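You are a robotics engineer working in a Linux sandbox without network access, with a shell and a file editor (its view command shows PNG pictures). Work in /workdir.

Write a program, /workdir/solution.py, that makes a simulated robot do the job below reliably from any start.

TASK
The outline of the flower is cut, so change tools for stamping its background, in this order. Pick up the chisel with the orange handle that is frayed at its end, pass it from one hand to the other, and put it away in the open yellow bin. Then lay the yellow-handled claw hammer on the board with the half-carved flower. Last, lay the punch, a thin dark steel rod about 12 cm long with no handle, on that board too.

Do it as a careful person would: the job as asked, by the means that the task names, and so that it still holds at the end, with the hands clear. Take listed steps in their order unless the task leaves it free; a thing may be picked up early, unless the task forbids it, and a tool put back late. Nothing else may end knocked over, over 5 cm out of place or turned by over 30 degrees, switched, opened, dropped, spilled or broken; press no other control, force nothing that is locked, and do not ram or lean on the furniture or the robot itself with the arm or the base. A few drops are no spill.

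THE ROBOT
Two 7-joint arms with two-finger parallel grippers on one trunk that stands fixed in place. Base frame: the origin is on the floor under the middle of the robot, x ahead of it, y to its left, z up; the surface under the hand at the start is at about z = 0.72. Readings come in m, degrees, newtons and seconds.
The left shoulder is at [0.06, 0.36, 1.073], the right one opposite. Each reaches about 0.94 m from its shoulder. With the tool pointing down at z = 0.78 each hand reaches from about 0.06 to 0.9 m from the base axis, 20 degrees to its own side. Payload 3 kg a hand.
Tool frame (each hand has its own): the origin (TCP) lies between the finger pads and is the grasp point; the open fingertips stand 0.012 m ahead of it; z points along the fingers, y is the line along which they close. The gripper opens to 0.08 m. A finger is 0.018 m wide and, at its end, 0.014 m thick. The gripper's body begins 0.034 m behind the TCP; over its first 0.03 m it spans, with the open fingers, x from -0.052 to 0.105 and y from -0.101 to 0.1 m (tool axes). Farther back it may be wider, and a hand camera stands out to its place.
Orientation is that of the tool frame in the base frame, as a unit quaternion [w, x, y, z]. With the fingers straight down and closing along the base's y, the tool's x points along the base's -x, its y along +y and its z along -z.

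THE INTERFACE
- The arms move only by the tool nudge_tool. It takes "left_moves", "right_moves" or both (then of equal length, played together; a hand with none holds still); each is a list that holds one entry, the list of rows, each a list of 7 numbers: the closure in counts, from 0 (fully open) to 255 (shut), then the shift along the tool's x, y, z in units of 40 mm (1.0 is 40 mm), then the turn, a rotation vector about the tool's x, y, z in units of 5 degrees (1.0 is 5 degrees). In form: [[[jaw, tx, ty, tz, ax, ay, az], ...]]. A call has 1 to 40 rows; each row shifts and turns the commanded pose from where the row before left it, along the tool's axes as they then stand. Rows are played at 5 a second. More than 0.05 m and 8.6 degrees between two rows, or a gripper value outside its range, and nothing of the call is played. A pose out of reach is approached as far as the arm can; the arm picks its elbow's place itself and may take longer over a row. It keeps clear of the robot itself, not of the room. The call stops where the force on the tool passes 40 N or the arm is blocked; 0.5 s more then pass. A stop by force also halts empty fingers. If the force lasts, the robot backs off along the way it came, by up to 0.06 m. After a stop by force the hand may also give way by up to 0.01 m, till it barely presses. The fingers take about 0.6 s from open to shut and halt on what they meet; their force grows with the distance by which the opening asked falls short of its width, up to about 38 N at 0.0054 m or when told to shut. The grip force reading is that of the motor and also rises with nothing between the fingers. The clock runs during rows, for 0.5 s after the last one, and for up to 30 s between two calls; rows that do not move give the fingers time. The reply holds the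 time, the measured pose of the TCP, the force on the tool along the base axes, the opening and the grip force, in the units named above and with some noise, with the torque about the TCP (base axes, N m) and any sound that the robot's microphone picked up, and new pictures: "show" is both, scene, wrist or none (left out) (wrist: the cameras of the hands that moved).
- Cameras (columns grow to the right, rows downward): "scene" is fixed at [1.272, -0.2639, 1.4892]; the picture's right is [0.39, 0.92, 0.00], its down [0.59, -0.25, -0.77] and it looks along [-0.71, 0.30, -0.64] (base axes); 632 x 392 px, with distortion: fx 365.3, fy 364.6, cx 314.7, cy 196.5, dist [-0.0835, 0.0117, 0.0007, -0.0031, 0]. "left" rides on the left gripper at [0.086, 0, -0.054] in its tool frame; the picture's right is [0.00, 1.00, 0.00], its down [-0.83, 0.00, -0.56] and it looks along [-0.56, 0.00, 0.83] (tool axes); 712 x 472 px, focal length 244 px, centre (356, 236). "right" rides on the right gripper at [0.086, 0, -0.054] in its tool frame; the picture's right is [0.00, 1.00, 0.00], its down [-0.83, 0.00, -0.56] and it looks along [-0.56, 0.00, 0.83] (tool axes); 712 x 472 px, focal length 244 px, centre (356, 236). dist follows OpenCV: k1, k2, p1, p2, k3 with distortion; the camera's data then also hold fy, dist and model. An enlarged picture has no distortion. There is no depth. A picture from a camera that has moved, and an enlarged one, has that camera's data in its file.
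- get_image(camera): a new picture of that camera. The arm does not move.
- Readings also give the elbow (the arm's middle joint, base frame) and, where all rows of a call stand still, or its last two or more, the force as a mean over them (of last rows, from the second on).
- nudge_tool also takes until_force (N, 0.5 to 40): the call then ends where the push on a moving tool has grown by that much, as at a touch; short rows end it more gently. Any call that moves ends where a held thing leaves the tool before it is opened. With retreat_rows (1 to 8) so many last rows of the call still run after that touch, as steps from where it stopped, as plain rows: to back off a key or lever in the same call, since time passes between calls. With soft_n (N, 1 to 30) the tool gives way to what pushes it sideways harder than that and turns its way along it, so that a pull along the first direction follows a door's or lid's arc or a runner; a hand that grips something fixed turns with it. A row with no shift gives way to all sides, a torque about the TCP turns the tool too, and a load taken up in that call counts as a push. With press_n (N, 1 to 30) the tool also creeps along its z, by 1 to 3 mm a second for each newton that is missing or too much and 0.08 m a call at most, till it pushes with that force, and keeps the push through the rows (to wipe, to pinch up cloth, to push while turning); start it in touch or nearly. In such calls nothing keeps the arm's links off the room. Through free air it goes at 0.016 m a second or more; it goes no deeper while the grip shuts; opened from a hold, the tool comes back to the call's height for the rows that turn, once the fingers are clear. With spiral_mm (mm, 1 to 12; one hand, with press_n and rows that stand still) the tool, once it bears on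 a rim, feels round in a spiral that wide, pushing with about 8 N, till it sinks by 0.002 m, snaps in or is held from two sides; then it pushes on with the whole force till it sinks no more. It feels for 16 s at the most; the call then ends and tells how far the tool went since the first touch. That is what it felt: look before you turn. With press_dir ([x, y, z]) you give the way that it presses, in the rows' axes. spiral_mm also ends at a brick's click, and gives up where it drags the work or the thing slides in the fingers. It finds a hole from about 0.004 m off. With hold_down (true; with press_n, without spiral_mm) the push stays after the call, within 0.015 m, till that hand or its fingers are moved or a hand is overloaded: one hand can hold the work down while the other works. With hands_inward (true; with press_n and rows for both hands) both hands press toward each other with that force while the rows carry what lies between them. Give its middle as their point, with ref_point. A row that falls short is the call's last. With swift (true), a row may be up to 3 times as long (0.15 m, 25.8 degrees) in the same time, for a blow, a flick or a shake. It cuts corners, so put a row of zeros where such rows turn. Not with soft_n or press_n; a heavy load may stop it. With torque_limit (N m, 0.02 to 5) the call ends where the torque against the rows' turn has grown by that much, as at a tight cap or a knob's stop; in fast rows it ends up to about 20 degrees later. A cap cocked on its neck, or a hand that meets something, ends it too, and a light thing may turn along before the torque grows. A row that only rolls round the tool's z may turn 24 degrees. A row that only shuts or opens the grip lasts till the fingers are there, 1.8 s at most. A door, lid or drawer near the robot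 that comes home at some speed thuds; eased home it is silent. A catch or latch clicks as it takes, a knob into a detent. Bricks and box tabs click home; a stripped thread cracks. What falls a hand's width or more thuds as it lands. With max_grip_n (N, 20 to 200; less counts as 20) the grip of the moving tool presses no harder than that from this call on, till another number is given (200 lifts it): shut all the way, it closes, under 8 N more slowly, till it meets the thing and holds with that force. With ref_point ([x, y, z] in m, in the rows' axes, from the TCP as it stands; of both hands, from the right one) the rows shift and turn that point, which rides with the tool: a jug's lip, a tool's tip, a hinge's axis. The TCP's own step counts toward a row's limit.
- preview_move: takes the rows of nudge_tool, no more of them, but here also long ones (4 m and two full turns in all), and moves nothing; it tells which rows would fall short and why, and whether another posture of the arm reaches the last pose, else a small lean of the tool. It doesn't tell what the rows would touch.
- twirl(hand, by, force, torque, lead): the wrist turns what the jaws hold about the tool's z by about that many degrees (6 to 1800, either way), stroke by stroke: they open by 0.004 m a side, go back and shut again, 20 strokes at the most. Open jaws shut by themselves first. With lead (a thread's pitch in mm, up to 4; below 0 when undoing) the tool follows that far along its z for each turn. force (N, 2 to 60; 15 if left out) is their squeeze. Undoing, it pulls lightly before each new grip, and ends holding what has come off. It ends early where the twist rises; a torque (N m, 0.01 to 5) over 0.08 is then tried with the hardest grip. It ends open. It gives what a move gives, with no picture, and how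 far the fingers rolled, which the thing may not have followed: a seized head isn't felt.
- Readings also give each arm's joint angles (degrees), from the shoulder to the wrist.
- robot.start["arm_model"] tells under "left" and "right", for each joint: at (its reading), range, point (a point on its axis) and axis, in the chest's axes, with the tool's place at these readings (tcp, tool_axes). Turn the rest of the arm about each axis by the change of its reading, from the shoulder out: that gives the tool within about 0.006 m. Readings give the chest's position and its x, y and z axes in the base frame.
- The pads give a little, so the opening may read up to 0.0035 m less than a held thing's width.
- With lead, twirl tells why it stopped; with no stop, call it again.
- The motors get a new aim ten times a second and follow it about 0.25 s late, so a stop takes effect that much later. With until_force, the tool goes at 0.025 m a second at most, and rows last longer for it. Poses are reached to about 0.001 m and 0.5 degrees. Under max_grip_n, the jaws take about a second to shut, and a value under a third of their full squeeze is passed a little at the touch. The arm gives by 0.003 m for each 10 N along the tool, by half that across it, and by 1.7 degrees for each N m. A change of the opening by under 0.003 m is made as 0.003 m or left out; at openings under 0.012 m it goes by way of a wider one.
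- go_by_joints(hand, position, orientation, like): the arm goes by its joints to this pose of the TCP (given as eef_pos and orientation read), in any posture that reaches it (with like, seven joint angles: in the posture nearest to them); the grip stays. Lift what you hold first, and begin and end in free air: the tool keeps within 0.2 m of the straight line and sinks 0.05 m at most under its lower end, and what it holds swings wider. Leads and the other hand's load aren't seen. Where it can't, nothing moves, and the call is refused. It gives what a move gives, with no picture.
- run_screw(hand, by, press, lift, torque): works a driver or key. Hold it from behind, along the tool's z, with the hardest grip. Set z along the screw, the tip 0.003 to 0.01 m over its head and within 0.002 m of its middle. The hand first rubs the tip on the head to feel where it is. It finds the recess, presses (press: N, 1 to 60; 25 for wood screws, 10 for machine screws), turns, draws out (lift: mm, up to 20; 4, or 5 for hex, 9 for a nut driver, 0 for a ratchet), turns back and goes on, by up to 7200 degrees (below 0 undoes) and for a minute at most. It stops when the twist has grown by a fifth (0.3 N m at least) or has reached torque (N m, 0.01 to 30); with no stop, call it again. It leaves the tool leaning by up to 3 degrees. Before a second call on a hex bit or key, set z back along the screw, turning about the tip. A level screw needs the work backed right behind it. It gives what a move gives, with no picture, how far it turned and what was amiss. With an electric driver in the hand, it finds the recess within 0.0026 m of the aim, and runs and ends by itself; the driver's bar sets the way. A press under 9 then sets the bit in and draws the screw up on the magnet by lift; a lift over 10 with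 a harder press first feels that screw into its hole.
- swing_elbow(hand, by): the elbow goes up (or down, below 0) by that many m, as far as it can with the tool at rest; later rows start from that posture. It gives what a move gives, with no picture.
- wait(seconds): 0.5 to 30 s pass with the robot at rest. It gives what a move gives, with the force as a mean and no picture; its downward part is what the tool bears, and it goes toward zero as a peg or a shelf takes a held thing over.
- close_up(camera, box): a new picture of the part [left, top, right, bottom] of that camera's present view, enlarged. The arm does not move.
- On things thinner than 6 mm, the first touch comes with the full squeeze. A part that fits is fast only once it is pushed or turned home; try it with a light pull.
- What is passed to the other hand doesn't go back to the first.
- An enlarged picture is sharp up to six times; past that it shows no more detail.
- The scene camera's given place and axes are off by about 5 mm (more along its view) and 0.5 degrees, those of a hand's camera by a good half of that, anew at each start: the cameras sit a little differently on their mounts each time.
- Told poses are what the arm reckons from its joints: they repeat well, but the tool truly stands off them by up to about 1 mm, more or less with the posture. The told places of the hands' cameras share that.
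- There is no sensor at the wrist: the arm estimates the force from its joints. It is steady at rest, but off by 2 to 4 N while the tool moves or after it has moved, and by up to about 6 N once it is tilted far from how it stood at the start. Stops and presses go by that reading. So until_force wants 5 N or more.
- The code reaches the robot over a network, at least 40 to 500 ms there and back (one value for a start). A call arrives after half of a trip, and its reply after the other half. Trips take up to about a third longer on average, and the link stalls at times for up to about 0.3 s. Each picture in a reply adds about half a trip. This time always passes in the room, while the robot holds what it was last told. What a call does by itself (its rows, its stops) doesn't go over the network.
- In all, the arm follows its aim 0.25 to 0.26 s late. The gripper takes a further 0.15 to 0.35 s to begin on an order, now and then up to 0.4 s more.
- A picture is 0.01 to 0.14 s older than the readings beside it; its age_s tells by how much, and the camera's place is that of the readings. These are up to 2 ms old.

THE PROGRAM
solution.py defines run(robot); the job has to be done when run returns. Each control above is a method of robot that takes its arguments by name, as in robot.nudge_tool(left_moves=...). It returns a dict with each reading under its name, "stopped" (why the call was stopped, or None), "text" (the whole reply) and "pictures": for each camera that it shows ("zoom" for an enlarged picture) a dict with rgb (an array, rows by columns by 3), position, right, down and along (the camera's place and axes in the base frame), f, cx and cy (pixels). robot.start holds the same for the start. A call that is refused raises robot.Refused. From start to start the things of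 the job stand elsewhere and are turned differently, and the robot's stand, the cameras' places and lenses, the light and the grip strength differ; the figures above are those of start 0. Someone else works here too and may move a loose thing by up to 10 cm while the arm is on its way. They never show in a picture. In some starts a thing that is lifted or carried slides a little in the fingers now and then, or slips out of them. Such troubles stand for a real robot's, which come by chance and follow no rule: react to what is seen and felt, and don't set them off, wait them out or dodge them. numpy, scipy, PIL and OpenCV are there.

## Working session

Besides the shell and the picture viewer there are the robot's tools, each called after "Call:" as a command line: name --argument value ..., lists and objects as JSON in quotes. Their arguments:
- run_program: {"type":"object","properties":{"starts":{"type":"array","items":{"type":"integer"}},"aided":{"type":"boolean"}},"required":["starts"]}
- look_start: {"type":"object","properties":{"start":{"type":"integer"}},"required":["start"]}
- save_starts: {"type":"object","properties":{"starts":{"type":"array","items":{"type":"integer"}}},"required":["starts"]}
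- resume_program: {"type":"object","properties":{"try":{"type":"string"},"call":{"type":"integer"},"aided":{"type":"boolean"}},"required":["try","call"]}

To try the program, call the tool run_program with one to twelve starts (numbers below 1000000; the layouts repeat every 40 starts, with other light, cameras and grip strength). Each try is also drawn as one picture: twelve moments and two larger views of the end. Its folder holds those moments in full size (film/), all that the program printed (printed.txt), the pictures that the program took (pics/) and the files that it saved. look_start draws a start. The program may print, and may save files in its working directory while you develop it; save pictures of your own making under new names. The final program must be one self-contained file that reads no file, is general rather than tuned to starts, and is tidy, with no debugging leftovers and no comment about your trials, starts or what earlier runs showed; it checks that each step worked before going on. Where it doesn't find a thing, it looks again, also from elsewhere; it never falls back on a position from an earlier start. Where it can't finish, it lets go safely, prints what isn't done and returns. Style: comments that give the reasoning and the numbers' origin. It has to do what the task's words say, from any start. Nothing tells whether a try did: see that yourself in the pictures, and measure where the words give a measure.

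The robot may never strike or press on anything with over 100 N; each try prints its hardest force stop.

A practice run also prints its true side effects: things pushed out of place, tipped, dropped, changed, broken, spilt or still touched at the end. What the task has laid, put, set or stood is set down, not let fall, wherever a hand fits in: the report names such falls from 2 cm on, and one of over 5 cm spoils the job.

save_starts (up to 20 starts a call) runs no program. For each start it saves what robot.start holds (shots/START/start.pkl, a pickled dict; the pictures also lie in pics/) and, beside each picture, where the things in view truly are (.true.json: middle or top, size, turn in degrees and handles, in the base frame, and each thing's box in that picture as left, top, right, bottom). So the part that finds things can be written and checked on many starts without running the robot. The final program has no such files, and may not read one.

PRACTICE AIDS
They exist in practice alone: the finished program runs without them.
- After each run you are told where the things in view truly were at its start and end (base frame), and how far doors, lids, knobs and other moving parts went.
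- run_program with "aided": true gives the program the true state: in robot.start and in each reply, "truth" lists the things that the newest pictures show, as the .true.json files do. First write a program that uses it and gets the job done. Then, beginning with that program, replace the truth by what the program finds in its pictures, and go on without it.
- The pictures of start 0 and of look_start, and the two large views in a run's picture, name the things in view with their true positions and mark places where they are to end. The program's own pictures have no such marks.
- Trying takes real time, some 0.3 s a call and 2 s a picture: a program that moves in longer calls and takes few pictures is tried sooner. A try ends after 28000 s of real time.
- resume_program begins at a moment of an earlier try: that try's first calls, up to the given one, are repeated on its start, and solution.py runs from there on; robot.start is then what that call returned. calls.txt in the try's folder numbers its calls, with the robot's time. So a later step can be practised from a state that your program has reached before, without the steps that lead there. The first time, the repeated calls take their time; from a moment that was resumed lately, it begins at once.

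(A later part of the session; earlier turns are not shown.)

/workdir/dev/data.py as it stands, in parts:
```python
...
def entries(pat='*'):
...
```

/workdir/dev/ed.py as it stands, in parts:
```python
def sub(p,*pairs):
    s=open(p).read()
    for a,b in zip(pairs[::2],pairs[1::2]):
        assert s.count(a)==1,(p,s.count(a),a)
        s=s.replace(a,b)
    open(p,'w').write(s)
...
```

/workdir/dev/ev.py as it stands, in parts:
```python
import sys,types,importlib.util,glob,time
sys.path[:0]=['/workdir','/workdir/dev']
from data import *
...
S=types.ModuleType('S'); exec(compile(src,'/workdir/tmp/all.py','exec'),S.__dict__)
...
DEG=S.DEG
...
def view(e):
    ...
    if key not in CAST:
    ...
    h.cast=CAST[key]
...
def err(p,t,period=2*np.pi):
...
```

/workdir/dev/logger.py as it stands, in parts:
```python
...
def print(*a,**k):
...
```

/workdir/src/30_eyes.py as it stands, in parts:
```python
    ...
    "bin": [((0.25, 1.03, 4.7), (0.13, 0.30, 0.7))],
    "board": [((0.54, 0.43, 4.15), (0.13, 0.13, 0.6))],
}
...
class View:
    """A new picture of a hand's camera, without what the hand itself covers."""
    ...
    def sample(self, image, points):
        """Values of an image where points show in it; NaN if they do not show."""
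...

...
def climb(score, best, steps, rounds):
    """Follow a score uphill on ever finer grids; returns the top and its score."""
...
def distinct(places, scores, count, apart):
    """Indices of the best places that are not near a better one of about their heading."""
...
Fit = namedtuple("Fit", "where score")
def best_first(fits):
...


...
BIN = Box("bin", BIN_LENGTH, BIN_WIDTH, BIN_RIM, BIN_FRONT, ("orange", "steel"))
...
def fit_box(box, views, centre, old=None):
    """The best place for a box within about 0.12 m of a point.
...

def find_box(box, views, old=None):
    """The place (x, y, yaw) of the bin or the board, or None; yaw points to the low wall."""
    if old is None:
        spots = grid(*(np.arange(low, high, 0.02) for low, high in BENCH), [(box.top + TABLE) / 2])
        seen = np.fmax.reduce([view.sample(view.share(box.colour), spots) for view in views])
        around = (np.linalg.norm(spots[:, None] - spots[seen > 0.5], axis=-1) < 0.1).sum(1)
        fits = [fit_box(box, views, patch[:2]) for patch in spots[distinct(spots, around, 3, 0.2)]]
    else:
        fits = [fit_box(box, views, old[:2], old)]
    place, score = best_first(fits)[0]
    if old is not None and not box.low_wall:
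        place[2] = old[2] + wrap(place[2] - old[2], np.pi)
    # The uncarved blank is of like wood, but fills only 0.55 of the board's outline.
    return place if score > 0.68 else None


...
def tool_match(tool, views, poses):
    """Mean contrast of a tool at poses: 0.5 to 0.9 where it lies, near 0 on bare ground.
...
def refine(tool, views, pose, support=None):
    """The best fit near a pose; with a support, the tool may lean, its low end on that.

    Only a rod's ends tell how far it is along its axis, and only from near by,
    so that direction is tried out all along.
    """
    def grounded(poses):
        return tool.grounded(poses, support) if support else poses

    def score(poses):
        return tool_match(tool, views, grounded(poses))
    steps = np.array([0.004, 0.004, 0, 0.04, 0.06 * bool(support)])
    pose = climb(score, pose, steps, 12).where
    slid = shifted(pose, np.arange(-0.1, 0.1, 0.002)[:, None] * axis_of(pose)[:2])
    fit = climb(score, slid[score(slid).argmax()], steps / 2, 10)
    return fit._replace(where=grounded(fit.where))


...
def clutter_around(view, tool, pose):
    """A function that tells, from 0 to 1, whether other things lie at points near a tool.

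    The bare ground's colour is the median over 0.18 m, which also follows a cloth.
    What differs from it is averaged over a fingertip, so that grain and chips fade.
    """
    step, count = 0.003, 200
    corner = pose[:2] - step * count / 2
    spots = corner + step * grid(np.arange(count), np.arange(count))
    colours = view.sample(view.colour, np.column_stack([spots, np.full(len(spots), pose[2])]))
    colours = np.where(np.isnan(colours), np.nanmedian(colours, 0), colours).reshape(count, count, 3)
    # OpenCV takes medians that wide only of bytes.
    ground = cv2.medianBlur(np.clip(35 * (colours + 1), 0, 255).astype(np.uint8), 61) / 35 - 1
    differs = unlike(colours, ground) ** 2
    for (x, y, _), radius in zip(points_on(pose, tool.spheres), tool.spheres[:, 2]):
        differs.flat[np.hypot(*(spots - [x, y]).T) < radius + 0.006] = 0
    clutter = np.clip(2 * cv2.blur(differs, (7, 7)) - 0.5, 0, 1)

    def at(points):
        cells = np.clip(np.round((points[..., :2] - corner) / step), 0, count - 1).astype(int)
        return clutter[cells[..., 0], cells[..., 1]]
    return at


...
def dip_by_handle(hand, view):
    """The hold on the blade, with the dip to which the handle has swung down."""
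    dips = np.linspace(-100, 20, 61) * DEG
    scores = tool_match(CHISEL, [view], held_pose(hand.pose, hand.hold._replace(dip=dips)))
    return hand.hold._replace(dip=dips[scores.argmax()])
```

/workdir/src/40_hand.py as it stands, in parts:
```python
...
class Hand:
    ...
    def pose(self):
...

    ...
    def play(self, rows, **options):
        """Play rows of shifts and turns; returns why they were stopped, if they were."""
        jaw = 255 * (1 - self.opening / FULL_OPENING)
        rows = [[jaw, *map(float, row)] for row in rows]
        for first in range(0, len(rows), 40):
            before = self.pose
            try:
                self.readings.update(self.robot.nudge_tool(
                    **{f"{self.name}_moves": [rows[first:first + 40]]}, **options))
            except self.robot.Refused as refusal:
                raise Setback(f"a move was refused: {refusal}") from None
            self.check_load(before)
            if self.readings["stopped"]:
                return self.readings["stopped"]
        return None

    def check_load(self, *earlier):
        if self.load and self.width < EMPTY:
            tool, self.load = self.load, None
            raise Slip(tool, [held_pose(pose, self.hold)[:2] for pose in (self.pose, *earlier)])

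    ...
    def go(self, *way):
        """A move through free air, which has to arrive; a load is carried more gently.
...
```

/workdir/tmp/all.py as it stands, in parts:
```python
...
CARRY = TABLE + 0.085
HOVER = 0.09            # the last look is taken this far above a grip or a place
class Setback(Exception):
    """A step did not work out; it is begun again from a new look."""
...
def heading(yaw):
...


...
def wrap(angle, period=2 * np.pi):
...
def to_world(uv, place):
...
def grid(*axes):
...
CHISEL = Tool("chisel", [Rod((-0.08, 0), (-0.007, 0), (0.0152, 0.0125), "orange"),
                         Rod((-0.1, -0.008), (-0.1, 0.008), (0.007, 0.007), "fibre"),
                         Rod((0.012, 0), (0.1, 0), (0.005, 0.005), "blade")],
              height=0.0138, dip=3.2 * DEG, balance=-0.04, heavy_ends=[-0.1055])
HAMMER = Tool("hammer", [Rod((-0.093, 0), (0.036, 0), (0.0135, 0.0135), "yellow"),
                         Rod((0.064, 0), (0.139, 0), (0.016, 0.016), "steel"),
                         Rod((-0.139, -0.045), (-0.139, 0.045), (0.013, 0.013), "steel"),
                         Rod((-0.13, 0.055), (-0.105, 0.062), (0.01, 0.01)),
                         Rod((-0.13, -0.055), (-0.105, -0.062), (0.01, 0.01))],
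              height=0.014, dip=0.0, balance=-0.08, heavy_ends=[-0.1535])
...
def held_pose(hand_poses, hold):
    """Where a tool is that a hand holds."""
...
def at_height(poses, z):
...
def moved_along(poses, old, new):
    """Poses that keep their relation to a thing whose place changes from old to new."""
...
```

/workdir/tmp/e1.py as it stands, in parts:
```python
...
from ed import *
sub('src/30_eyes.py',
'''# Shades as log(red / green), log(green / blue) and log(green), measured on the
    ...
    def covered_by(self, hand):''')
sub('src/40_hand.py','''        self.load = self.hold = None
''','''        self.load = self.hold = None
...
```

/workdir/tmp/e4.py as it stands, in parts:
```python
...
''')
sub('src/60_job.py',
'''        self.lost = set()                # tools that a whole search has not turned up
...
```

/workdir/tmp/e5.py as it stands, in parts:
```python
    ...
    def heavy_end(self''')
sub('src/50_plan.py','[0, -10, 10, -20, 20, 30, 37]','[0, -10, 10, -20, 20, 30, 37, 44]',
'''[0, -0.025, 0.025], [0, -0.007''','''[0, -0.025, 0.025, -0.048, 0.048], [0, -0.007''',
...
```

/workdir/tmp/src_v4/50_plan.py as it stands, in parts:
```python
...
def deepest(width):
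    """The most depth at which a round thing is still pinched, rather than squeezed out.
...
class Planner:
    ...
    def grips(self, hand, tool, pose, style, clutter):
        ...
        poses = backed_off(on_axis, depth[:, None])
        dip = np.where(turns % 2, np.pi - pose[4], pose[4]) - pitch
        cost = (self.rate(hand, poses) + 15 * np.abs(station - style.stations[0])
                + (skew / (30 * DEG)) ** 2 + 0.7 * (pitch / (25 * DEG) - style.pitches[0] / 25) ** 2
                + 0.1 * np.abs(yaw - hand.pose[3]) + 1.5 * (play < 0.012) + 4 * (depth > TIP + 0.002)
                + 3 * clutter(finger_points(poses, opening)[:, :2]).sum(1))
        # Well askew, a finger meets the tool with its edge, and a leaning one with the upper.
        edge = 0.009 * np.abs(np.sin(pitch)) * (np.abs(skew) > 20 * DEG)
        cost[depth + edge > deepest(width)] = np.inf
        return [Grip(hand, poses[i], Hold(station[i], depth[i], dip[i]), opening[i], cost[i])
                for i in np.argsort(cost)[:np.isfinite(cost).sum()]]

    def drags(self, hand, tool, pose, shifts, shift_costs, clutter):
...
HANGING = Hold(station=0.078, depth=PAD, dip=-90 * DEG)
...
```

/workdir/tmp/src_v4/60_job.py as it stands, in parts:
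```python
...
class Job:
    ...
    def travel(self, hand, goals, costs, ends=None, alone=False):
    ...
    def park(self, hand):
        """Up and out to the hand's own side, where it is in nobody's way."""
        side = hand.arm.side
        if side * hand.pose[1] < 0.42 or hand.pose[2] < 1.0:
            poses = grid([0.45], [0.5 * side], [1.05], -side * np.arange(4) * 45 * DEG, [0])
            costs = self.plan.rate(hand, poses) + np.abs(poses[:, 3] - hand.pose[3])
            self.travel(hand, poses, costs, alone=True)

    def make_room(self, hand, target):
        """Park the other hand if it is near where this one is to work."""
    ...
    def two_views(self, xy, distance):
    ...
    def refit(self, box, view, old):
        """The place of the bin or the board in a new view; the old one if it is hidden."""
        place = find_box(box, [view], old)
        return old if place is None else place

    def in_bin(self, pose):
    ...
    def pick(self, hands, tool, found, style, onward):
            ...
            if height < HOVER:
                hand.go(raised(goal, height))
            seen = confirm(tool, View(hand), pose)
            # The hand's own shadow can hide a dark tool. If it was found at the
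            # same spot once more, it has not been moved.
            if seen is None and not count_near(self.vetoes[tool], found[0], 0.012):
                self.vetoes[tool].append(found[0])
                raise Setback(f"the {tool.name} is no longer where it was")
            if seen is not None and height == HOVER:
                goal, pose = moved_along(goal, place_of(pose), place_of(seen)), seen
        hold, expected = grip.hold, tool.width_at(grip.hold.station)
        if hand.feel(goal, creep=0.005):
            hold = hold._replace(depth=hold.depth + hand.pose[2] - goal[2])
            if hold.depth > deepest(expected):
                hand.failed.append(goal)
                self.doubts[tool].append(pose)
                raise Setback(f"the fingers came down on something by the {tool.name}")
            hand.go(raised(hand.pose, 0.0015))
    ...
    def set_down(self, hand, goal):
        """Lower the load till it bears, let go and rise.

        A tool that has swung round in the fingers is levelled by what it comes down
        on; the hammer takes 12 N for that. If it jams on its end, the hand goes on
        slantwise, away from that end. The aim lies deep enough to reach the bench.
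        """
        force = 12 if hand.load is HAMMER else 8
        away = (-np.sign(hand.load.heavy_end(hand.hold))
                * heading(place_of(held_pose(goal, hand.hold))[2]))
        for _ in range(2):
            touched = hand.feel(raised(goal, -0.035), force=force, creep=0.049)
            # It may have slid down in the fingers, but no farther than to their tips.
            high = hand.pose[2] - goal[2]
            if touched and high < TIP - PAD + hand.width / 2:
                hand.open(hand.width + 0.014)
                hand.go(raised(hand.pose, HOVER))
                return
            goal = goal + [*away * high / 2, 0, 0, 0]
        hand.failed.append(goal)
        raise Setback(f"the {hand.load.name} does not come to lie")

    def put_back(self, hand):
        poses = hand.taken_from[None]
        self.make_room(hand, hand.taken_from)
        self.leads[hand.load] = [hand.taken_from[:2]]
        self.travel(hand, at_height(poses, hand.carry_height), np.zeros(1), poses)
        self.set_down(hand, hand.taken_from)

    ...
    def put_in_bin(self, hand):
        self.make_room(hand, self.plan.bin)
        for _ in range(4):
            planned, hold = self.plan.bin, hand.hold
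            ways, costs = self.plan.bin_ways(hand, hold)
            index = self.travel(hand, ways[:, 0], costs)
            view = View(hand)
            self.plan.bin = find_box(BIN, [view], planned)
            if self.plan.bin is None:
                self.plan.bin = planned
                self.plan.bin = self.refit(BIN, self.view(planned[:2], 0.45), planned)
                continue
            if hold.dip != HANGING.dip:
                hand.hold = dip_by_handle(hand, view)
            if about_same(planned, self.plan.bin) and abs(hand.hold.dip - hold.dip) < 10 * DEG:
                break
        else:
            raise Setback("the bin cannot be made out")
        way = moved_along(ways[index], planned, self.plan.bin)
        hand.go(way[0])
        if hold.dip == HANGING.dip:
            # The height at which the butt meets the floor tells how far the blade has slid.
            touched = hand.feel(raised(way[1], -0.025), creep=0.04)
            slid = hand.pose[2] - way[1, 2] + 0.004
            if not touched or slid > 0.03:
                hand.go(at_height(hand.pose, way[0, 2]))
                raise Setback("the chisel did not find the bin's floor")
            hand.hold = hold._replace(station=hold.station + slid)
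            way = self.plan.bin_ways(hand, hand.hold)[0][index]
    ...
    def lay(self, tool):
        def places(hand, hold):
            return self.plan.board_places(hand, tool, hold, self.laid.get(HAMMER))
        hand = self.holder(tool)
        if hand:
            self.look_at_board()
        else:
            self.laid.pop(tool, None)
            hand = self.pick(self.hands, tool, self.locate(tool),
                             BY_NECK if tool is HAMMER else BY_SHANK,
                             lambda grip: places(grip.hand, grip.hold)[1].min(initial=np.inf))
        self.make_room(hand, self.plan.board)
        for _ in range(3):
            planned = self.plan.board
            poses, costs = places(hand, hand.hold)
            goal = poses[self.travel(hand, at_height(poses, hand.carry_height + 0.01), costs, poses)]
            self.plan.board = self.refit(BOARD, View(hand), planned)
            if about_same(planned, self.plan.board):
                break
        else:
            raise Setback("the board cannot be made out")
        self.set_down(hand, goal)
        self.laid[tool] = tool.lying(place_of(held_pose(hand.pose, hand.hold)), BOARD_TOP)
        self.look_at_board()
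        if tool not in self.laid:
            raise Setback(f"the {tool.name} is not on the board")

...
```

View /workdir/tmp/m.png

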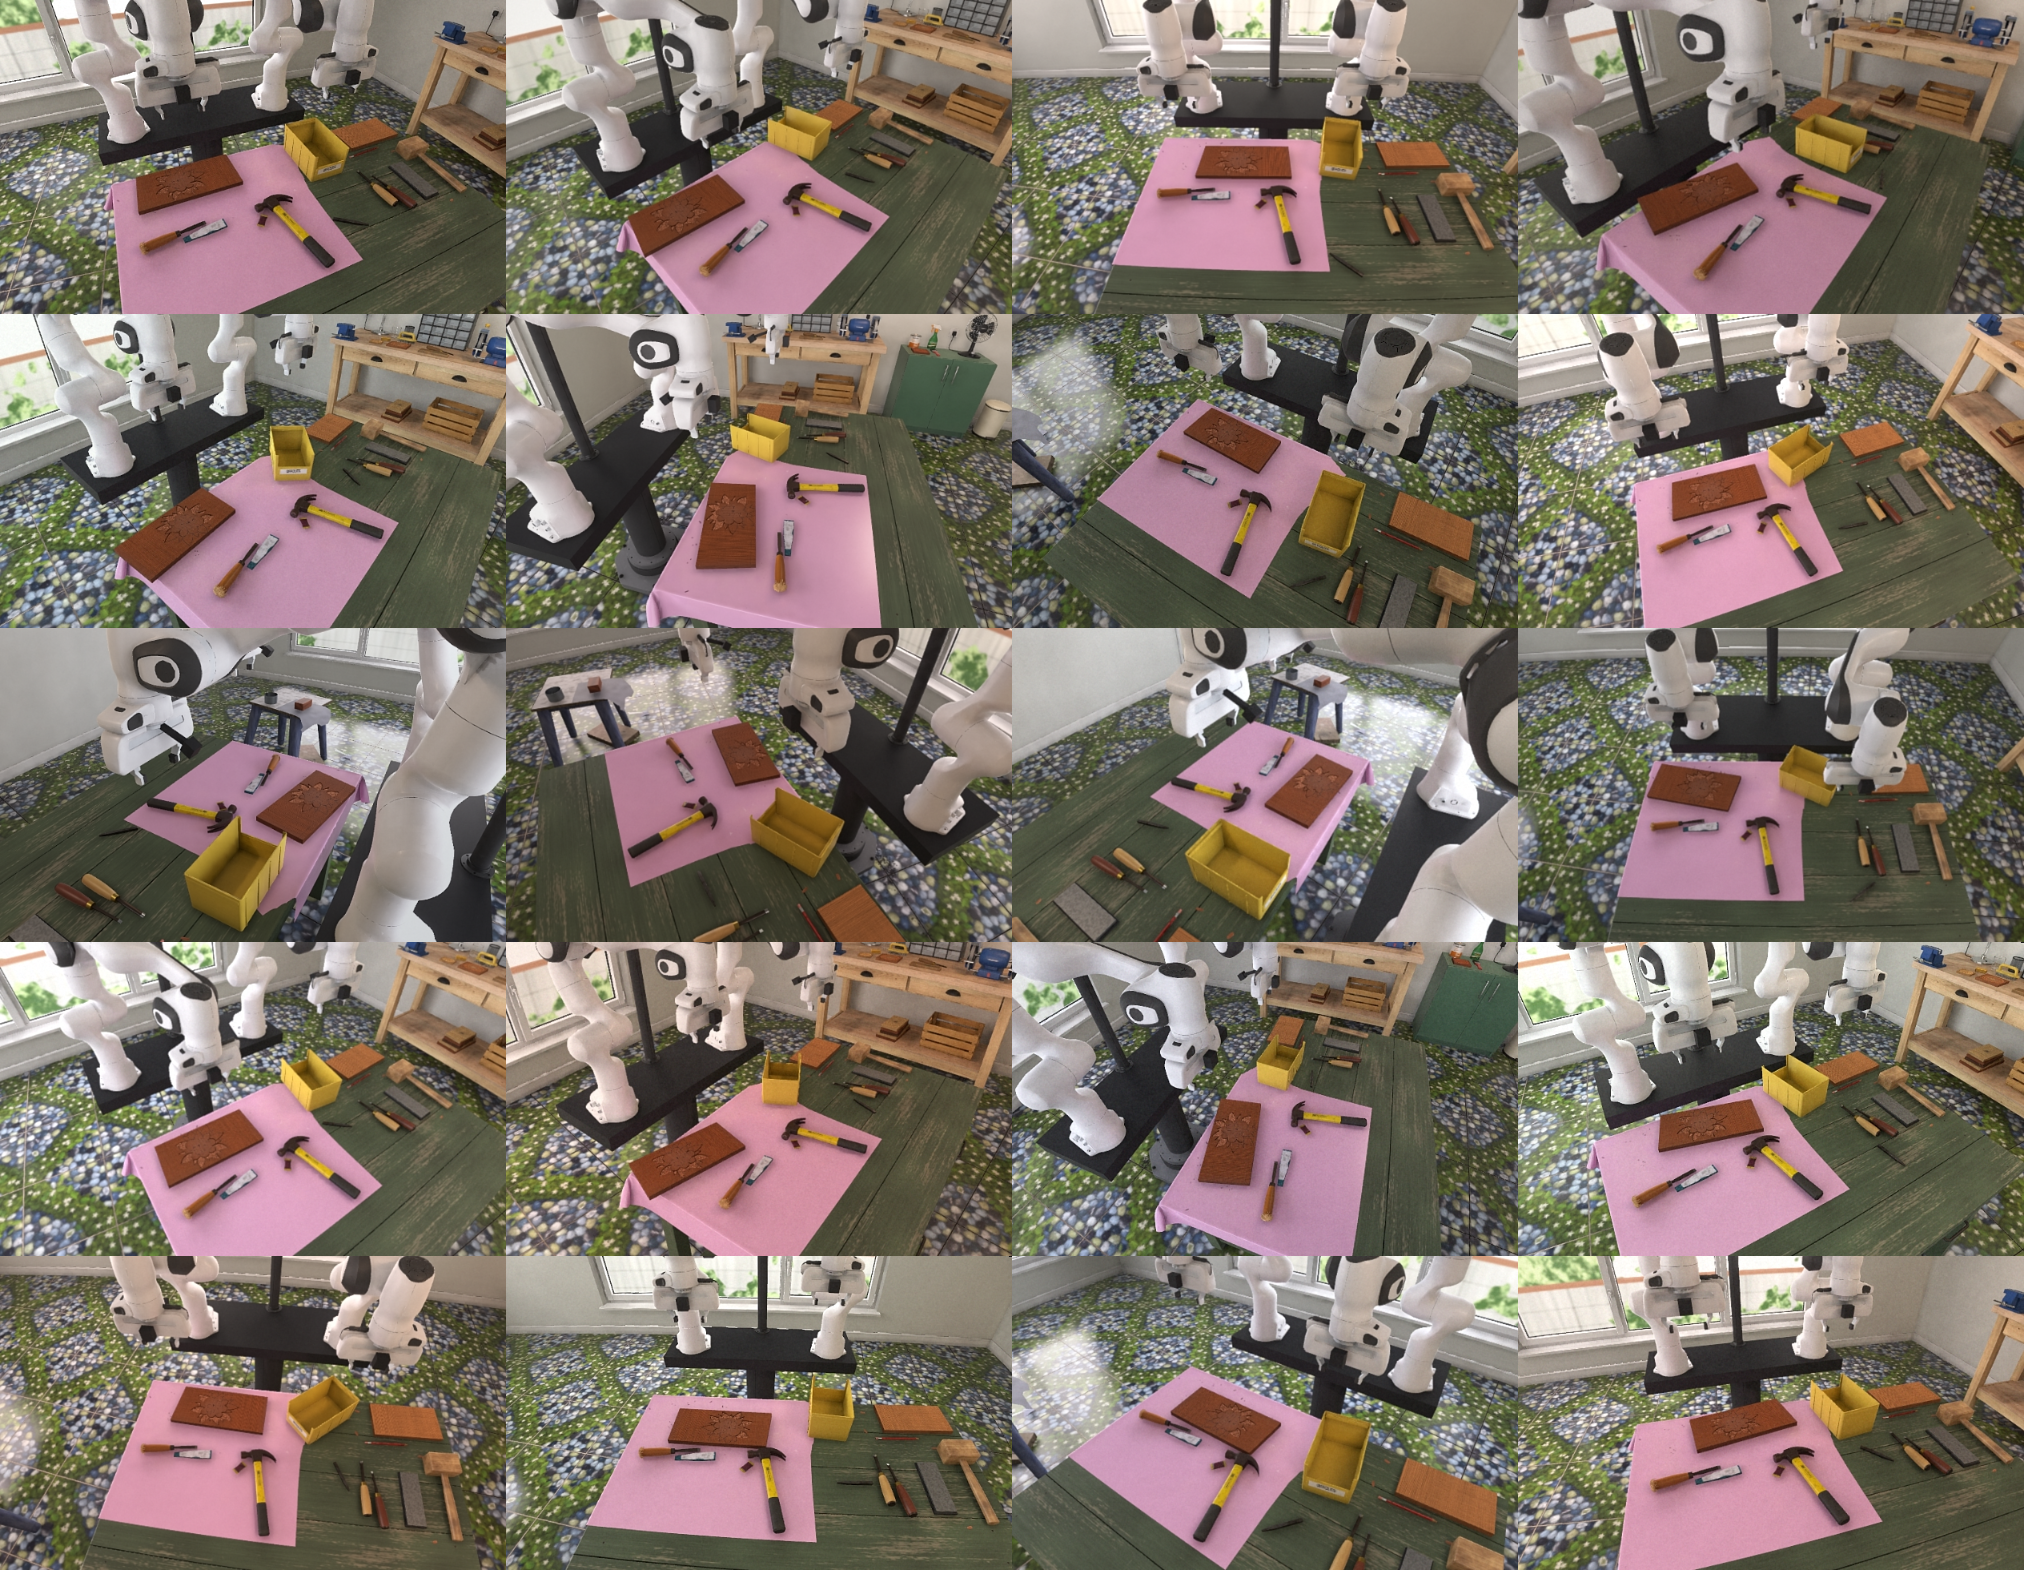

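```bash
cd /workdir && sed -n 1,18p runs/026_start88/detail.txt | cut -c1-330; grep -h "STOPPED" runs/02[3-6]*/detail.txt | cut -c1-150 | sort | uniq -c | sort -rn | head -20; grep -h "Once more" runs/02[3-6]*/printed.txt | sed 's/ t=.*//' | cut -c1-150| sort | uniq -c | sort -rn
```

```text
  find_box bin [0.574 0.155 5.46 ] err [-1.9 -0.1 -0.1] t=10 pic 3
  find_box board [ 0.524 -0.395  1.602] err [-4.9  5.6 -2.2] t=10 pic 3
  tool_fits chisel [ 0.776 -0.375  0.734] dip 3 s0.74 f0.90 | [ 0.794 -0.469  0.734] dip 3 s0.37 f0.82 err [ 0.1  2.6 -0.4] true z 0.734 t=45 pic 5
  hover right [ 0.784 -0.414  0.739] yaw 101 pitch 15 cost 2.4 st -0.04 depth 0.0030 open 0.051 t=61 pic 5
  confirm chisel OK s0.73 shown 1.00 d [ 0.9 -1.3] 0.4 err [ 1.   1.3 -0. ] t=61 pic 6
  confirm chisel OK s0.70 shown 0.88 d [ 0.1 -0.1] -0.1 err [ 1.2  1.2 -0.1] t=63 pic 7
  feel right False dz 0.0002 z 0.7391 F [ 0.2 -1.5  1.2] {'creep': 0.005} t=68 pic 7
  shut right 0.0289 t=70 pic 7
  play right STOPPED stopped in row 4 (right hand): the held thing left the tool; the commanded pose is now the measured one t=72 pic 7
Once more: the right hand did not arrive: stopped in row 4 (right hand): the held thing left the tool; the commanded pose is now the measured one.
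Once more: the chisel slipped out of the fingers.
   MOVED flat chisel with the frayed handle [0.779, -0.375, 0.734] 101.0 -> [0.775, -0.374, 0.734] 97.0 4
  tool_fits chisel [ 0.776 -0.387  0.734] dip 3 s0.53 fnan | [ 0.806 -0.473  0.734] dip 3 s0.32 fnan err [-13.3   0.4  -1.7] true z 0.734 t=88 pic 9
  tool_fits chisel [ 0.774 -0.377  0.734] dip 3 s0.78 f0.93 | [ 0.753 -0.372  0.821] dip -71 s0.30 f0.23 err [-3.2  1.4 -0.9] true z 0.734 t=103 pic 11
  hover right [ 0.778 -0.416  0.739] yaw 86 pitch 15 cost 2.3 st -0.04 depth 0.0030 open 0.055 t=116 pic 11
  confirm chisel OK s0.70 shown 1.00 d [6.1 1. ] -0.6 err [ 2.9  2.4 -1.5] t=116 pic 12
  confirm chisel OK s0.70 shown 0.88 d [-0.1 -0.6] 0.8 err [ 2.8  1.8 -0.7] t=119 pic 13
  feel right False dz -0.0000 z 0.7389 F [ 0.4 -1.5  1.2] {'creep': 0.005} t=124 pic 13
      1   play right STOPPED stopped in row 4 (right hand): the held thing left the tool; the commanded pose is now the measured one t=72 pic 7
      1   play right STOPPED stopped in row 1 (right hand): the held thing left the tool; the commanded pose is now the measured one t=100 pic 12
     21 Once more: the punch is no longer where it was.
     12 Once more: the hammer is nowhere to be seen.
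     12 Once more: the chisel slipped out of the fingers.
     11 Once more: no hand can get at the punch.
     10 Once more: the chisel is nowhere to be seen.
      9 Once more: the punch slipped out of the fingers.
      7 Once more: the punch lay where no hand could take it.
      5 Once more: the punch is nowhere to be seen.
      4 Once more: the hammer slipped out of the fingers.
      3 Once more: the hammer does not come to lie.
      2 Once more: the fingers missed the punch.
      2 Once more: the fingers missed the chisel.
      2 Once more: the fingers came down on something by the punch.
      2 Once more: no clear way for the left hand.
      1 Once more: the right hand did not arrive: stopped in row 4 (right hand): the held thing left the tool; the commanded pose is now the measured one.
      1 Once more: the chisel is no longer where it was.
```

```bash
cd /workdir && cat > tmp/e2.py <<'EOF'
import sys; sys.path.insert(0,'/workdir/dev')
from ed import *
sub('src/30_eyes.py',
'''((0.54, 0.43, 4.15), (0.13, 0.13, 0.6))''','''((0.55, 0.43, 4.15), (0.11, 0.13, 0.6))''',
'''def find_box(box, views, old=None):
    """The place (x, y, yaw) of the bin or the board, or None; yaw points to the low wall."""
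''','''def outline_shown(box, views, place):
    """The share of a line 0.02 m outside a box's top that the views show."""
    around = heading(np.arange(24) * 15 * DEG)
    around /= np.abs(around).max(1, keepdims=True)
    line = to_world(around * [box.length / 2 + 0.02, box.width / 2 + 0.02], place)
    points = np.column_stack([line, np.full(len(line), box.top)])
    return np.isfinite([view.sample(view.colour[..., 0], points) for view in views]).any(0).mean()


def find_box(box, views, old=None):
    """The place (x, y, yaw) of the bin or the board, or None; yaw points to the low wall.

    The uncarved blank is of like wood, but fills only 0.65 of the board's outline.
    A part of it could pass for a part of the board, so a first find has to show all round.
    """
''',
'''        fits = [fit_box(box, views, patch[:2]) for patch in spots[distinct(spots, around, 3, 0.2)]]
    else:
        fits = [fit_box(box, views, old[:2], old)]
    place, score = best_first(fits)[0]
    if old is not None and not box.low_wall:
        place[2] = old[2] + wrap(place[2] - old[2], np.pi)
    # The uncarved blank is of like wood, but fills only 0.55 of the board's outline.
    return place if score > 0.68 else None
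''','''        fits = [fit_box(box, views, patch[:2]) for patch in spots[distinct(spots, around, 3, 0.2)]]
        place, score = best_first(fit._replace(score=fit.score * (
            outline_shown(box, views, fit.where) > 0.8)) for fit in fits)[0]
    else:
        place, score = fit_box(box, views, old[:2], old)
        if not box.low_wall:
            place[2] = old[2] + wrap(place[2] - old[2], np.pi)
    return place if score > 0.68 else None
''',
'''    fit = climb(score, slid[score(slid).argmax()], steps / 2, 10)
    return fit._replace(where=grounded(fit.where))
''','''    pose, best = climb(score, slid[score(slid).argmax()], steps / 2, 10)
    if pose[4] < -np.pi / 2:
        # Past the upright, it leans the other way.
        pose[3:] = pose[3] + np.pi, -np.pi - pose[4]
    return Fit(grounded(pose), best)
''',
'''    """A function that tells, from 0 to 1, whether other things lie at points near a tool.
''','''    """A function that tells, from 0 to 1, whether other things lie at low points near a tool.
''',
'''        return clutter[cells[..., 0], cells[..., 1]]
''','''        return clutter[cells[..., 0], cells[..., 1]] * (points[..., 2] < CARRY)
''',
'''    dips = np.linspace(-100, 20, 61) * DEG
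    scores = tool_match(CHISEL, [view], held_pose(hand.pose, hand.hold._replace(dip=dips)))
    return hand.hold._replace(dip=dips[scores.argmax()])
''','''    dips = np.linspace(-89, 21, 56) * DEG
    scores = tool_match(CHISEL, [view], held_pose(hand.pose, hand.hold._replace(dip=dips)))
    return hand.hold._replace(dip=dips[scores.argmax()]) if scores.max() > 0.3 else hand.hold
''')
sub('src/40_hand.py',
'''                raise Setback(f"a move was refused: {refusal}") from None
            self.check_load(before)
            if self.readings["stopped"]:
                return self.readings["stopped"]
''','''                raise Setback(f"a move was refused: {refusal}") from None
            stopped = self.readings["stopped"]
            if stopped and "left the tool" in stopped:
                # The fingers need a moment to shut on nothing.
                self.readings.update(self.robot.wait(seconds=1))
            self.check_load(before)
            if stopped:
                return stopped
''')
sub('src/50_plan.py',
'''        cost[depth + edge > deepest(width)] = np.inf
''','''        cost[depth + edge > deepest(width)] = np.inf
        if not style.either_way:
            cost[np.cos(dip) < 0] = np.inf
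''')
sub('src/60_job.py',
'''        if side * hand.pose[1] < 0.42 or hand.pose[2] < 1.0:
            poses = grid([0.45], [0.5 * side], [1.05], -side * np.arange(4) * 45 * DEG, [0])
''','''        if side * hand.pose[1] < 0.55 or hand.pose[2] < 1.0:
            poses = grid([0.42], [0.62 * side], [1.08], -side * np.arange(4) * 45 * DEG, [0])
''',
'''        """The place of the bin or the board in a new view; the old one if it is hidden."""
        place = find_box(box, [view], old)
        return old if place is None else place
''','''        """The place of the bin or the board in a new view, or else from higher up."""
        place = find_box(box, [view], old)
        if place is None:
            place = find_box(box, self.two_views(old[:2], 0.45), old)
        if place is None:
            raise Setback(f"the {box.colour} cannot be made out")
        return place
''',
'''            if seen is not None and height == HOVER:
''','''            # One picture cannot tell how far away a leaning tool is.
            if seen is not None and height == HOVER and pose[4] == tool.dip:
''',
'''            view = View(hand)
            self.plan.bin = find_box(BIN, [view], planned)
            if self.plan.bin is None:
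                self.plan.bin = planned
                self.plan.bin = self.refit(BIN, self.view(planned[:2], 0.45), planned)
                continue
            if hold.dip != HANGING.dip:
                hand.hold = dip_by_handle(hand, view)
            if about_same''','''            view = View(hand)
            if hold.dip != HANGING.dip:
                hand.hold = dip_by_handle(hand, view)
            self.plan.bin = self.refit(BIN, view, planned)
            if about_same''',
'''            raise Setback("the bin cannot be made out")
        way = moved_along(ways[index], planned, self.plan.bin)
        hand.go(way[0])
''','''            raise Setback("the bin does not stay where it was seen")
        way = moved_along(ways[index], planned, self.plan.bin)
        self.travel(hand, way[:1], np.zeros(1))
''',
'''            raise Setback("the board cannot be made out")
        self.set_down(hand, goal)
''','''            raise Setback("the board does not stay where it was seen")
        self.set_down(hand, goal)
''',
'''        force = 12 if hand.load is HAMMER else 8
''','''        if np.linalg.norm(hand.pose[:2] - goal[:2]) > 0.01 or abs(hand.pose[3] - goal[3]) > 5 * DEG:
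            self.travel(hand, at_height(goal[None], hand.carry_height), np.zeros(1), goal[None])
        force = 12 if hand.load is HAMMER else 8
''',
'''        poses = hand.taken_from[None]
        self.make_room(hand, hand.taken_from)
        self.leads[hand.load] = [hand.taken_from[:2]]
        self.travel(hand, at_height(poses, hand.carry_height), np.zeros(1), poses)
''','''        self.make_room(hand, hand.taken_from)
        self.leads[hand.load] = [hand.taken_from[:2]]
''')
EOF
python3 tmp/e2.py; cat > tmp/boxes.py <<'EOF'
import sys; sys.path.insert(0,'/workdir/dev')
from ev import *
import itertools
for pat in sys.argv[1:]:
  for run,g in itertools.groupby(entries(pat),key=lambda e:e['id'].split(':')[0]):
    g=list(g); vs=[view(e) for e in g[:4]]; e=g[3]; out=run
    for box,per in ((S.BIN,2*np.pi),(S.BOARD,np.pi)):
        p=S.find_box(box,vs)
        out+=f" | {box.colour} "+('None' if p is None else f"{err(p,place(e,box.colour),per).round(0)} s{S.fit_box(box,vs,p[:2]).score:.2f} shown {S.outline_shown(box,vs,p):.2f}")
    t=[t for n,t in e['truth'].items() if 'blank' in n]
    if t:
        f=S.fit_box(S.BOARD,vs,np.array(t[0]['centre'][:2])); out+=f" | blank s{f.score:.2f} shown {S.outline_shown(S.BOARD,vs,f.where):.2f}"
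    for x in g[4:]:
        if x['why'].startswith(('lay','put_in_bin')) and x['board'] is not None:
            box=S.BOARD if x['why'].startswith('lay') else S.BIN
            f=S.fit_box(box,[view(x)],x[box.colour][:2],x[box.colour]); out+=f" [{box.colour[:2]}{x['k']} {f.score:.2f} {np.linalg.norm(f.where[:2]-place(x,box.colour)[:2])*1000:.0f}]"
    print(out,flush=True)
EOF
(python3 tmp/boxes.py '026*' '019*' > tmp/b1.txt &  python3 tmp/boxes.py '024*' '021*' > tmp/b2.txt; wait); cat tmp/b1.txt tmp/b2.txt | cut -c1-260
```

```text
Still running in the background as job /tmp/bash_jobs.1000/4e437c57c440 (pid 6773).
```

```bash
cat /tmp/bash_jobs.1000/4e437c57c440/stdout /tmp/bash_jobs.1000/4e437c57c440/stderr; uptime; ps aux --sort=-%cpu | head -5 | cut -c1-150
```

```text
026_73 | bin [3. 2. 1.] s0.90 shown 1.00 | board [-5. -1. -0.] s0.93 shown 1.00 [bi10 0.89 9] [bo17 0.80 6] [bo23 0.93 3]
026_75 | bin [3. 6. 0.] s0.94 shown 1.00 | board [-4. -0. -2.] s0.89 shown 1.00 [bi10 0.89 10] [bo17 0.73 6] [bo23 0.89 8]
026_77 | bin [ -20.    1. -179.] s0.85 shown 1.00 | board [-6.  0. -2.] s0.91 shown 1.00 [bi10 0.83 8] [bi11 0.88 11] [bi12 0.92 9] [bo19 0.75 6] [bo25 0.86 7]
026_78 | bin [ 2. -1. -0.] s0.96 shown 1.00 | board [-1.  0. -0.] s0.91 shown 1.00 | blank s0.66 shown 0.71 [bi10 0.90 5] [bo17 0.89 2] [bo23 0.88 2]
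026_80 | bin [0. 2. 1.] s0.91 shown 1.00 | board [-2.  3. -2.] s0.83 shown 1.00 [bo42 0.03 3] [bo64 0.92 5]
026_84 | bin None | board [-6.  1. -1.] s0.85 shown 1.00 [bi10 0.89 4] [bo17 0.72 8] [bo23 0.89 5]
026_85 | bin [-0.  3. -0.] s0.87 shown 1.00 | board [-3. -5. -2.] s0.84 shown 1.00 [bi10 0.88 9] [bo17 0.81 3] [bo23 0.88 3]
026_86 | bin [ 2. -4.  1.] s0.82 shown 1.00 | board [ 2.  7. -2.] s0.81 shown 0.83 [bi10 0.81 12] [bi11 0.83 10] [bo18 0.83 6] [bo24 0.86 5]
026_87 | bin [ 1.  1. -0.] s0.93 shown 1.00 | board [-8.  2. -1.] s0.87 shown 1.00 | blank s0.58 shown 1.00 [bi10 0.89 8] [bo17 0.74 8] [bo29 0.86 6]
026_88 | bin [-2. -0. -0.] s0.82 shown 1.00 | board [-5.  6. -2.] s0.94 shown 1.00 | blank s0.70 shown 1.00 [bi16 0.86 7] [bo23 0.88 6] [bo33 0.77 9]
026_89 | bin [ 3. -2. -0.] s0.93 shown 1.00 | board [-5.  1. -2.] s0.89 shown 1.00 [bi10 0.92 6] [bo17 0.00 924]
026_93 | bin [ 1. -0.  0.] s0.94 shown 1.00 | board [ 3. -2. -1.] s0.92 shown 1.00 [bi10 0.88 3] [bo17 0.71 4] [bo41 0.87 3]
019_48 | bin [-4. -1. -1.] s0.85 shown 1.00 | board [-6.  4. -0.] s0.92 shown 1.00 | blank s0.59 shown 1.00 [bi9 0.89 2] [bo14 0.91 2] [bo25 0.90 2]
019_49 | bin [2. 2. 0.] s0.94 shown 1.00 | board [-6.  0. -1.] s0.88 shown 1.00 [bi9 0.91 3] [bo14 0.86 5] [bo19 0.81 2]
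019_51 | bin [ 2.  6. -0.] s0.95 shown 1.00 | board [-5.  5. -0.] s0.87 shown 1.00 | blank s0.67 shown 1.00 [bi9 0.88 6] [bo37 0.86 7] [bo42 0.84 5]
019_54 | bin [2. 0. 0.] s0.93 shown 1.00 | board [-3.  3. -1.] s0.82 shown 1.00 [bi9 0.92 3] [bo14 0.63 7] [bo22 0.91 7]
019_55 | bin [-1. -0.  0.] s0.84 shown 1.00 | board [-2.  2. -1.] s0.83 shown 1.00 [bi9 0.86 8] [bo14 0.81 3] [bo19 0.86 6]
019_56 | bin None | board [-4. -0. -0.] s0.86 shown 0.96 [bi9 0.87 7] [bo14 0.78 5] [bo19 0.92 6]
019_57 | bin [ 2. -4. -0.] s0.82 shown 1.00 | board [-10.  -5.  -1.] s0.87 shown 1.00 [bi9 0.84 6]
019_58 | bin [-1. -1. -1.] s0.86 shown 1.00 | board [-9.  4. -2.] s0.86 shown 1.00
019_59 | bin [ 4.  1. -0.] s0.93 shown 1.00 | board [-11.   4.  -1.] s0.84 shown 1.00 [bi9 0.89 3] [bo29 0.75 12] [bo34 0.89 2]
019_60 | bin [ 4. -1.  0.] s0.92 shown 1.00 | board [-5.  2. -1.] s0.85 shown 1.00 [bi12 0.92 4] [bo17 0.85 5] [bo23 0.90 6]
019_61 | bin [ 2. -0. -0.] s0.93 shown 1.00 | board [-3.  1. -1.] s0.89 shown 1.00 | blank s0.54 shown 1.00
019_62 | bin None | board [-3.  2. -0.] s0.85 shown 1.00 [bo39 0.05 4] [bo47 0.86 8]
024_147 | bin [-0. -0. -0.] s0.94 shown 1.00 | board [ 1. -2. -1.] s0.93 shown 1.00 | blank s0.71 shown 0.71 [bo16 0.12 2] [bo30 0.94 5]
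024_71 | bin [-2. -1. -1.] s0.92 shown 1.00 | board [-4.  1. -0.] s0.85 shown 1.00 [bi10 0.85 5] [bo17 0.02 3] [bo23 0.93 5]
024_72 | bin [-2.  3. -0.] s0.88 shown 1.00 | board [ 1. -1. -1.] s0.90 shown 1.00 [bi10 0.88 6] [bo17 0.73 1] [bo27 0.88 1]
024_80 | bin [1. 1. 0.] s0.92 shown 1.00 | board [ 1.  1. -2.] s0.82 shown 1.00 [bi14 0.88 5] [bo29 0.02 2]
024_81 | bin [-2.  1. -0.] s0.88 shown 1.00 | board [-13.   1.  -2.] s0.84 shown 1.00 | blank s0.56 shown 1.00 [bi10 0.91 9] [bo17 0.87 10] [bo23 0.88 5]
024_82 | bin [ 0. -2. -0.] s0.93 shown 0.92 | board [-7. -2. -1.] s0.90 shown 1.00 [bi14 0.92 7]
024_83 | bin [-4. -7.  1.] s0.86 shown 1.00 | board [-4.  5. -1.] s0.93 shown 1.00 [bi10 0.92 8] [bo17 0.77 5] [bo27 0.85 3]
024_84 | bin None | board [-8. -1. -2.] s0.86 shown 1.00 [bi10 0.90 4] [bo17 0.73 8]
024_87 | bin [ 1.  1. -0.] s0.93 shown 1.00 | board [-6.  2. -1.] s0.88 shown 1.00 | blank s0.60 shown 1.00 [bi10 0.88 9] [bo17 0.76 11]
024_90 | bin [-2.  0.  0.] s0.91 shown 1.00 | board [-2.  1. -2.] s0.90 shown 1.00 [bi10 0.85 11] [bo21 0.90 1] [bo27 0.86 9]
024_92 | bin [ 1. -2. -1.] s0.90 shown 1.00 | board [ 1. -1. -1.] s0.85 shown 1.00 [bo25 0.78 12] [bo31 0.80 4]
024_93 | bin [3. 0. 0.] s0.94 shown 1.00 | board [ 2. -2. -1.] s0.92 shown 1.00 [bi10 0.89 2] [bo17 0.76 1]
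021_101 | bin [2. 2. 0.] s0.92 shown 1.00 | board [ 4.  2. -0.] s0.91 shown 1.00 | blank s0.60 shown 1.00 [bi9 0.89 2] [bo14 0.05 4] [bo19 0.86 1]
021_63 | bin [-3. -2. -0.] s0.96 shown 1.00 | board [-2.  0. -0.] s0.92 shown 1.00 [bi9 0.94 7] [bo14 0.91 2] [bo19 0.88 7]
021_64 | bin [ 4. -2.  0.] s0.95 shown 1.00 | board [2. 3. 1.] s0.88 shown 1.00 [bi9 0.94 1] [bo14 0.73 3] [bo19 0.85 5]
021_65 | bin [ 2. -4.  1.] s0.92 shown 0.96 | board [-1.  1. -0.] s0.84 shown 1.00 [bi9 0.92 3] [bo14 0.82 6] [bo19 0.85 5]
021_66 | bin [ 6. -1. -2.] s0.91 shown 1.00 | board [-4. -2. -1.] s0.90 shown 1.00 | blank s0.52 shown 1.00 [bi9 0.88 8] [bo14 0.89 4] [bo19 0.80 4]
021_67 | bin [-0. -3. -0.] s0.94 shown 1.00 | board [0. 4. 1.] s0.92 shown 1.00 [bi9 0.89 8] [bo14 0.89 2]
021_68 | bin [4. 0. 0.] s0.92 shown 1.00 | board [-5.  1. -1.] s0.86 shown 1.00 [bi9 0.86 7] [bo14 0.77 3] [bo19 0.89 6]
021_69 | bin None | board [-8.  0. -1.] s0.81 shown 1.00 [bi9 0.90 6] [bo14 0.83 5] [bo20 0.88 4]
021_70 | bin None | board [ 0.  2. -1.] s0.87 shown 0.96 [bi9 0.91 4] [bo14 0.78 7] [bo22 0.85 7]
021_74 | bin [ 0. -4.  0.] s0.96 shown 1.00 | board [-2. -3. -1.] s0.81 shown 1.00 [bi9 0.90 7] [bo14 0.74 6] [bo19 0.86 4]
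021_76 | bin [ 1. -0.  1.] s0.94 shown 1.00 | board [-8. -5. -1.] s0.91 shown 1.00 [bi9 0.89 2]
021_79 | bin [3. 2. 2.] s0.90 shown 1.00 | board [-1.  3. -0.] s0.87 shown 1.00 [bi9 0.91 4] [bo14 0.82 11] [bo19 0.90 8]
 13:47:42 up  8:14,  0 users,  load average: 3.34, 3.33, 2.15
USER       PID %CPU %MEM    VSZ   RSS TTY      STAT START   TIME COMMAND
root      4550  0.5  0.0      0     0 ?        I    09:22   1:30 [kdamond.0]
root         1  0.4  0.3  66888 14108 ?        S<Ll 05:33   2:18 /process_api --firecracker-init --addr 0.0.0.0:2024 --max-ws-buffer-size 32768 --bloc
root        43  0.0  0.0      0     0 ?        SN   05:33   0:06 [khugepaged]
```

```bash
cd /workdir && grep -h "MOVED" runs/0{19,2}*/detail.txt | grep -v "chisel with the frayed\|claw hammer\|matting punch" | cut -c1-140 | head -30; grep -c . runs/0{19,2}*/detail.txt | wc -l
```

```text
   MOVED offcut bin [0.373, 0.166, 0.783] 153.0 -> [0.371, 0.16, 0.783] 153.0 0
   MOVED offcut bin [0.593, 0.182, 0.783] 167.0 -> [0.589, 0.175, 0.783] 170.0 0
   MOVED offcut bin [0.554, 0.285, 0.783] -84.0 -> [0.545, 0.286, 0.783] -85.0 0
   MOVED offcut bin [0.545, 0.286, 0.783] -85.0 -> [0.485, 0.286, 0.783] -85.0 0
   MOVED offcut bin [0.485, 0.286, 0.783] -85.0 -> [0.544, 0.285, 0.783] -85.0 0
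   MOVED offcut bin [0.544, 0.285, 0.783] -85.0 -> [0.545, 0.236, 0.783] -85.0 0
   MOVED offcut bin [0.545, 0.236, 0.783] -85.0 -> [0.545, 0.286, 0.783] -85.0 0
   MOVED offcut bin [0.565, 0.316, 0.783] -98.0 -> [0.558, 0.318, 0.783] -95.0 0
   MOVED offcut bin [0.558, 0.318, 0.783] -95.0 -> [0.498, 0.319, 0.783] -95.0 0
   MOVED offcut bin [0.498, 0.319, 0.783] -95.0 -> [0.559, 0.319, 0.783] -95.0 0
   MOVED offcut bin [0.559, 0.319, 0.783] -95.0 -> [0.559, 0.268, 0.783] -95.0 0
   MOVED offcut bin [0.559, 0.268, 0.783] -95.0 -> [0.559, 0.319, 0.783] -95.0 0
   MOVED offcut bin [0.593, 0.182, 0.783] 167.0 -> [0.59, 0.177, 0.783] 169.0 0
   MOVED half-carved flower board [0.596, -0.256, 0.729] -91.0 -> [0.593, -0.259, 0.729] -90.0 0
   MOVED gouge [0.846, 0.403, 0.732] -179.0 -> [0.818, 0.473, 0.733] -173.0 123
   MOVED narrow chisel [0.881, 0.451, 0.732] -174.0 -> [0.867, 0.505, 0.732] -166.0 114
   MOVED offcut bin [0.657, 0.243, 0.783] -97.0 -> [0.657, 0.239, 0.783] -95.0 0
   MOVED half-carved flower board [0.472, -0.227, 0.729] -91.0 -> [0.464, -0.232, 0.729] -88.0 0
62
```

```bash
cd /workdir && grep -l "MOVED offcut bin \[0.485\|MOVED offcut bin \[0.498" runs/0{19,2}*/detail.txt; f=$(grep -l "MOVED offcut bin \[0.485" runs/0{19,2}*/detail.txt | head -1); grep -n -B3 -A2 "MOVED offcut" $f | cut -c1-170 | head -40
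```

```text
runs/022_start63/detail.txt
runs/022_start64/detail.txt
11-  shut left 0.0 t=45 pic 2
12-  feel left True dz 0.0149 z 0.7440 F [-1.6  0.   3.2] {'creep': 0.02} t=54 pic 2
13-pressed [-1.6  0.   3.2] [ 0.809  0.29   0.744 -1.571  0.345]
14:   MOVED offcut bin [0.554, 0.285, 0.783] -84.0 -> [0.545, 0.286, 0.783] -85.0 0
15-   MOVED matting punch [0.806, 0.25, 0.725] 86.0 -> [0.779, 0.252, 0.725] 99.0 0
16-punch 0.04 90 20 want [-0.04   0.003] got [-0.027  0.002  0.   ] 86.0 99.0 [-0.6 -1.7  1.7] None
--
31-chisel 0.06 90 0 want [-0.039 -0.008] got [0.005 0.    0.   ] 101.0 132.0 [1.5 0.5 1. ] None
32-  feel left False dz 0.0000 z 0.8300 F [-0.3 -0.7 -0.4] {} t=123 pic 6
33-  shut left 0.0029 t=125 pic 6
34:   MOVED offcut bin [0.545, 0.286, 0.783] -85.0 -> [0.485, 0.286, 0.783] -85.0 0
35-bin [-0.06, 0] [-0.06  0.    0.  ] 0.0 0 [-0.3  1.2  0.9] 0.0031 None
36:   MOVED offcut bin [0.485, 0.286, 0.783] -85.0 -> [0.544, 0.285, 0.783] -85.0 0
37-bin [0.06, 0] [-0.001 -0.001  0.   ] 0.0 0 [-2.4  1.   2.5] 0.0031 None
38:   MOVED offcut bin [0.544, 0.285, 0.783] -85.0 -> [0.545, 0.236, 0.783] -85.0 0
39-bin [0, -0.05] [ 0.   -0.05  0.  ] 0.0 0 [-2.3  2.   2.7] 0.0031 None
40:   MOVED offcut bin [0.545, 0.236, 0.783] -85.0 -> [0.545, 0.286, 0.783] -85.0 0
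41-bin [0, 0.05] [0. 0. 0.] 0.0 0 [-2.5 -1.   1.5] 0.0031 None
42-real 786 cpu 5 t=138
```

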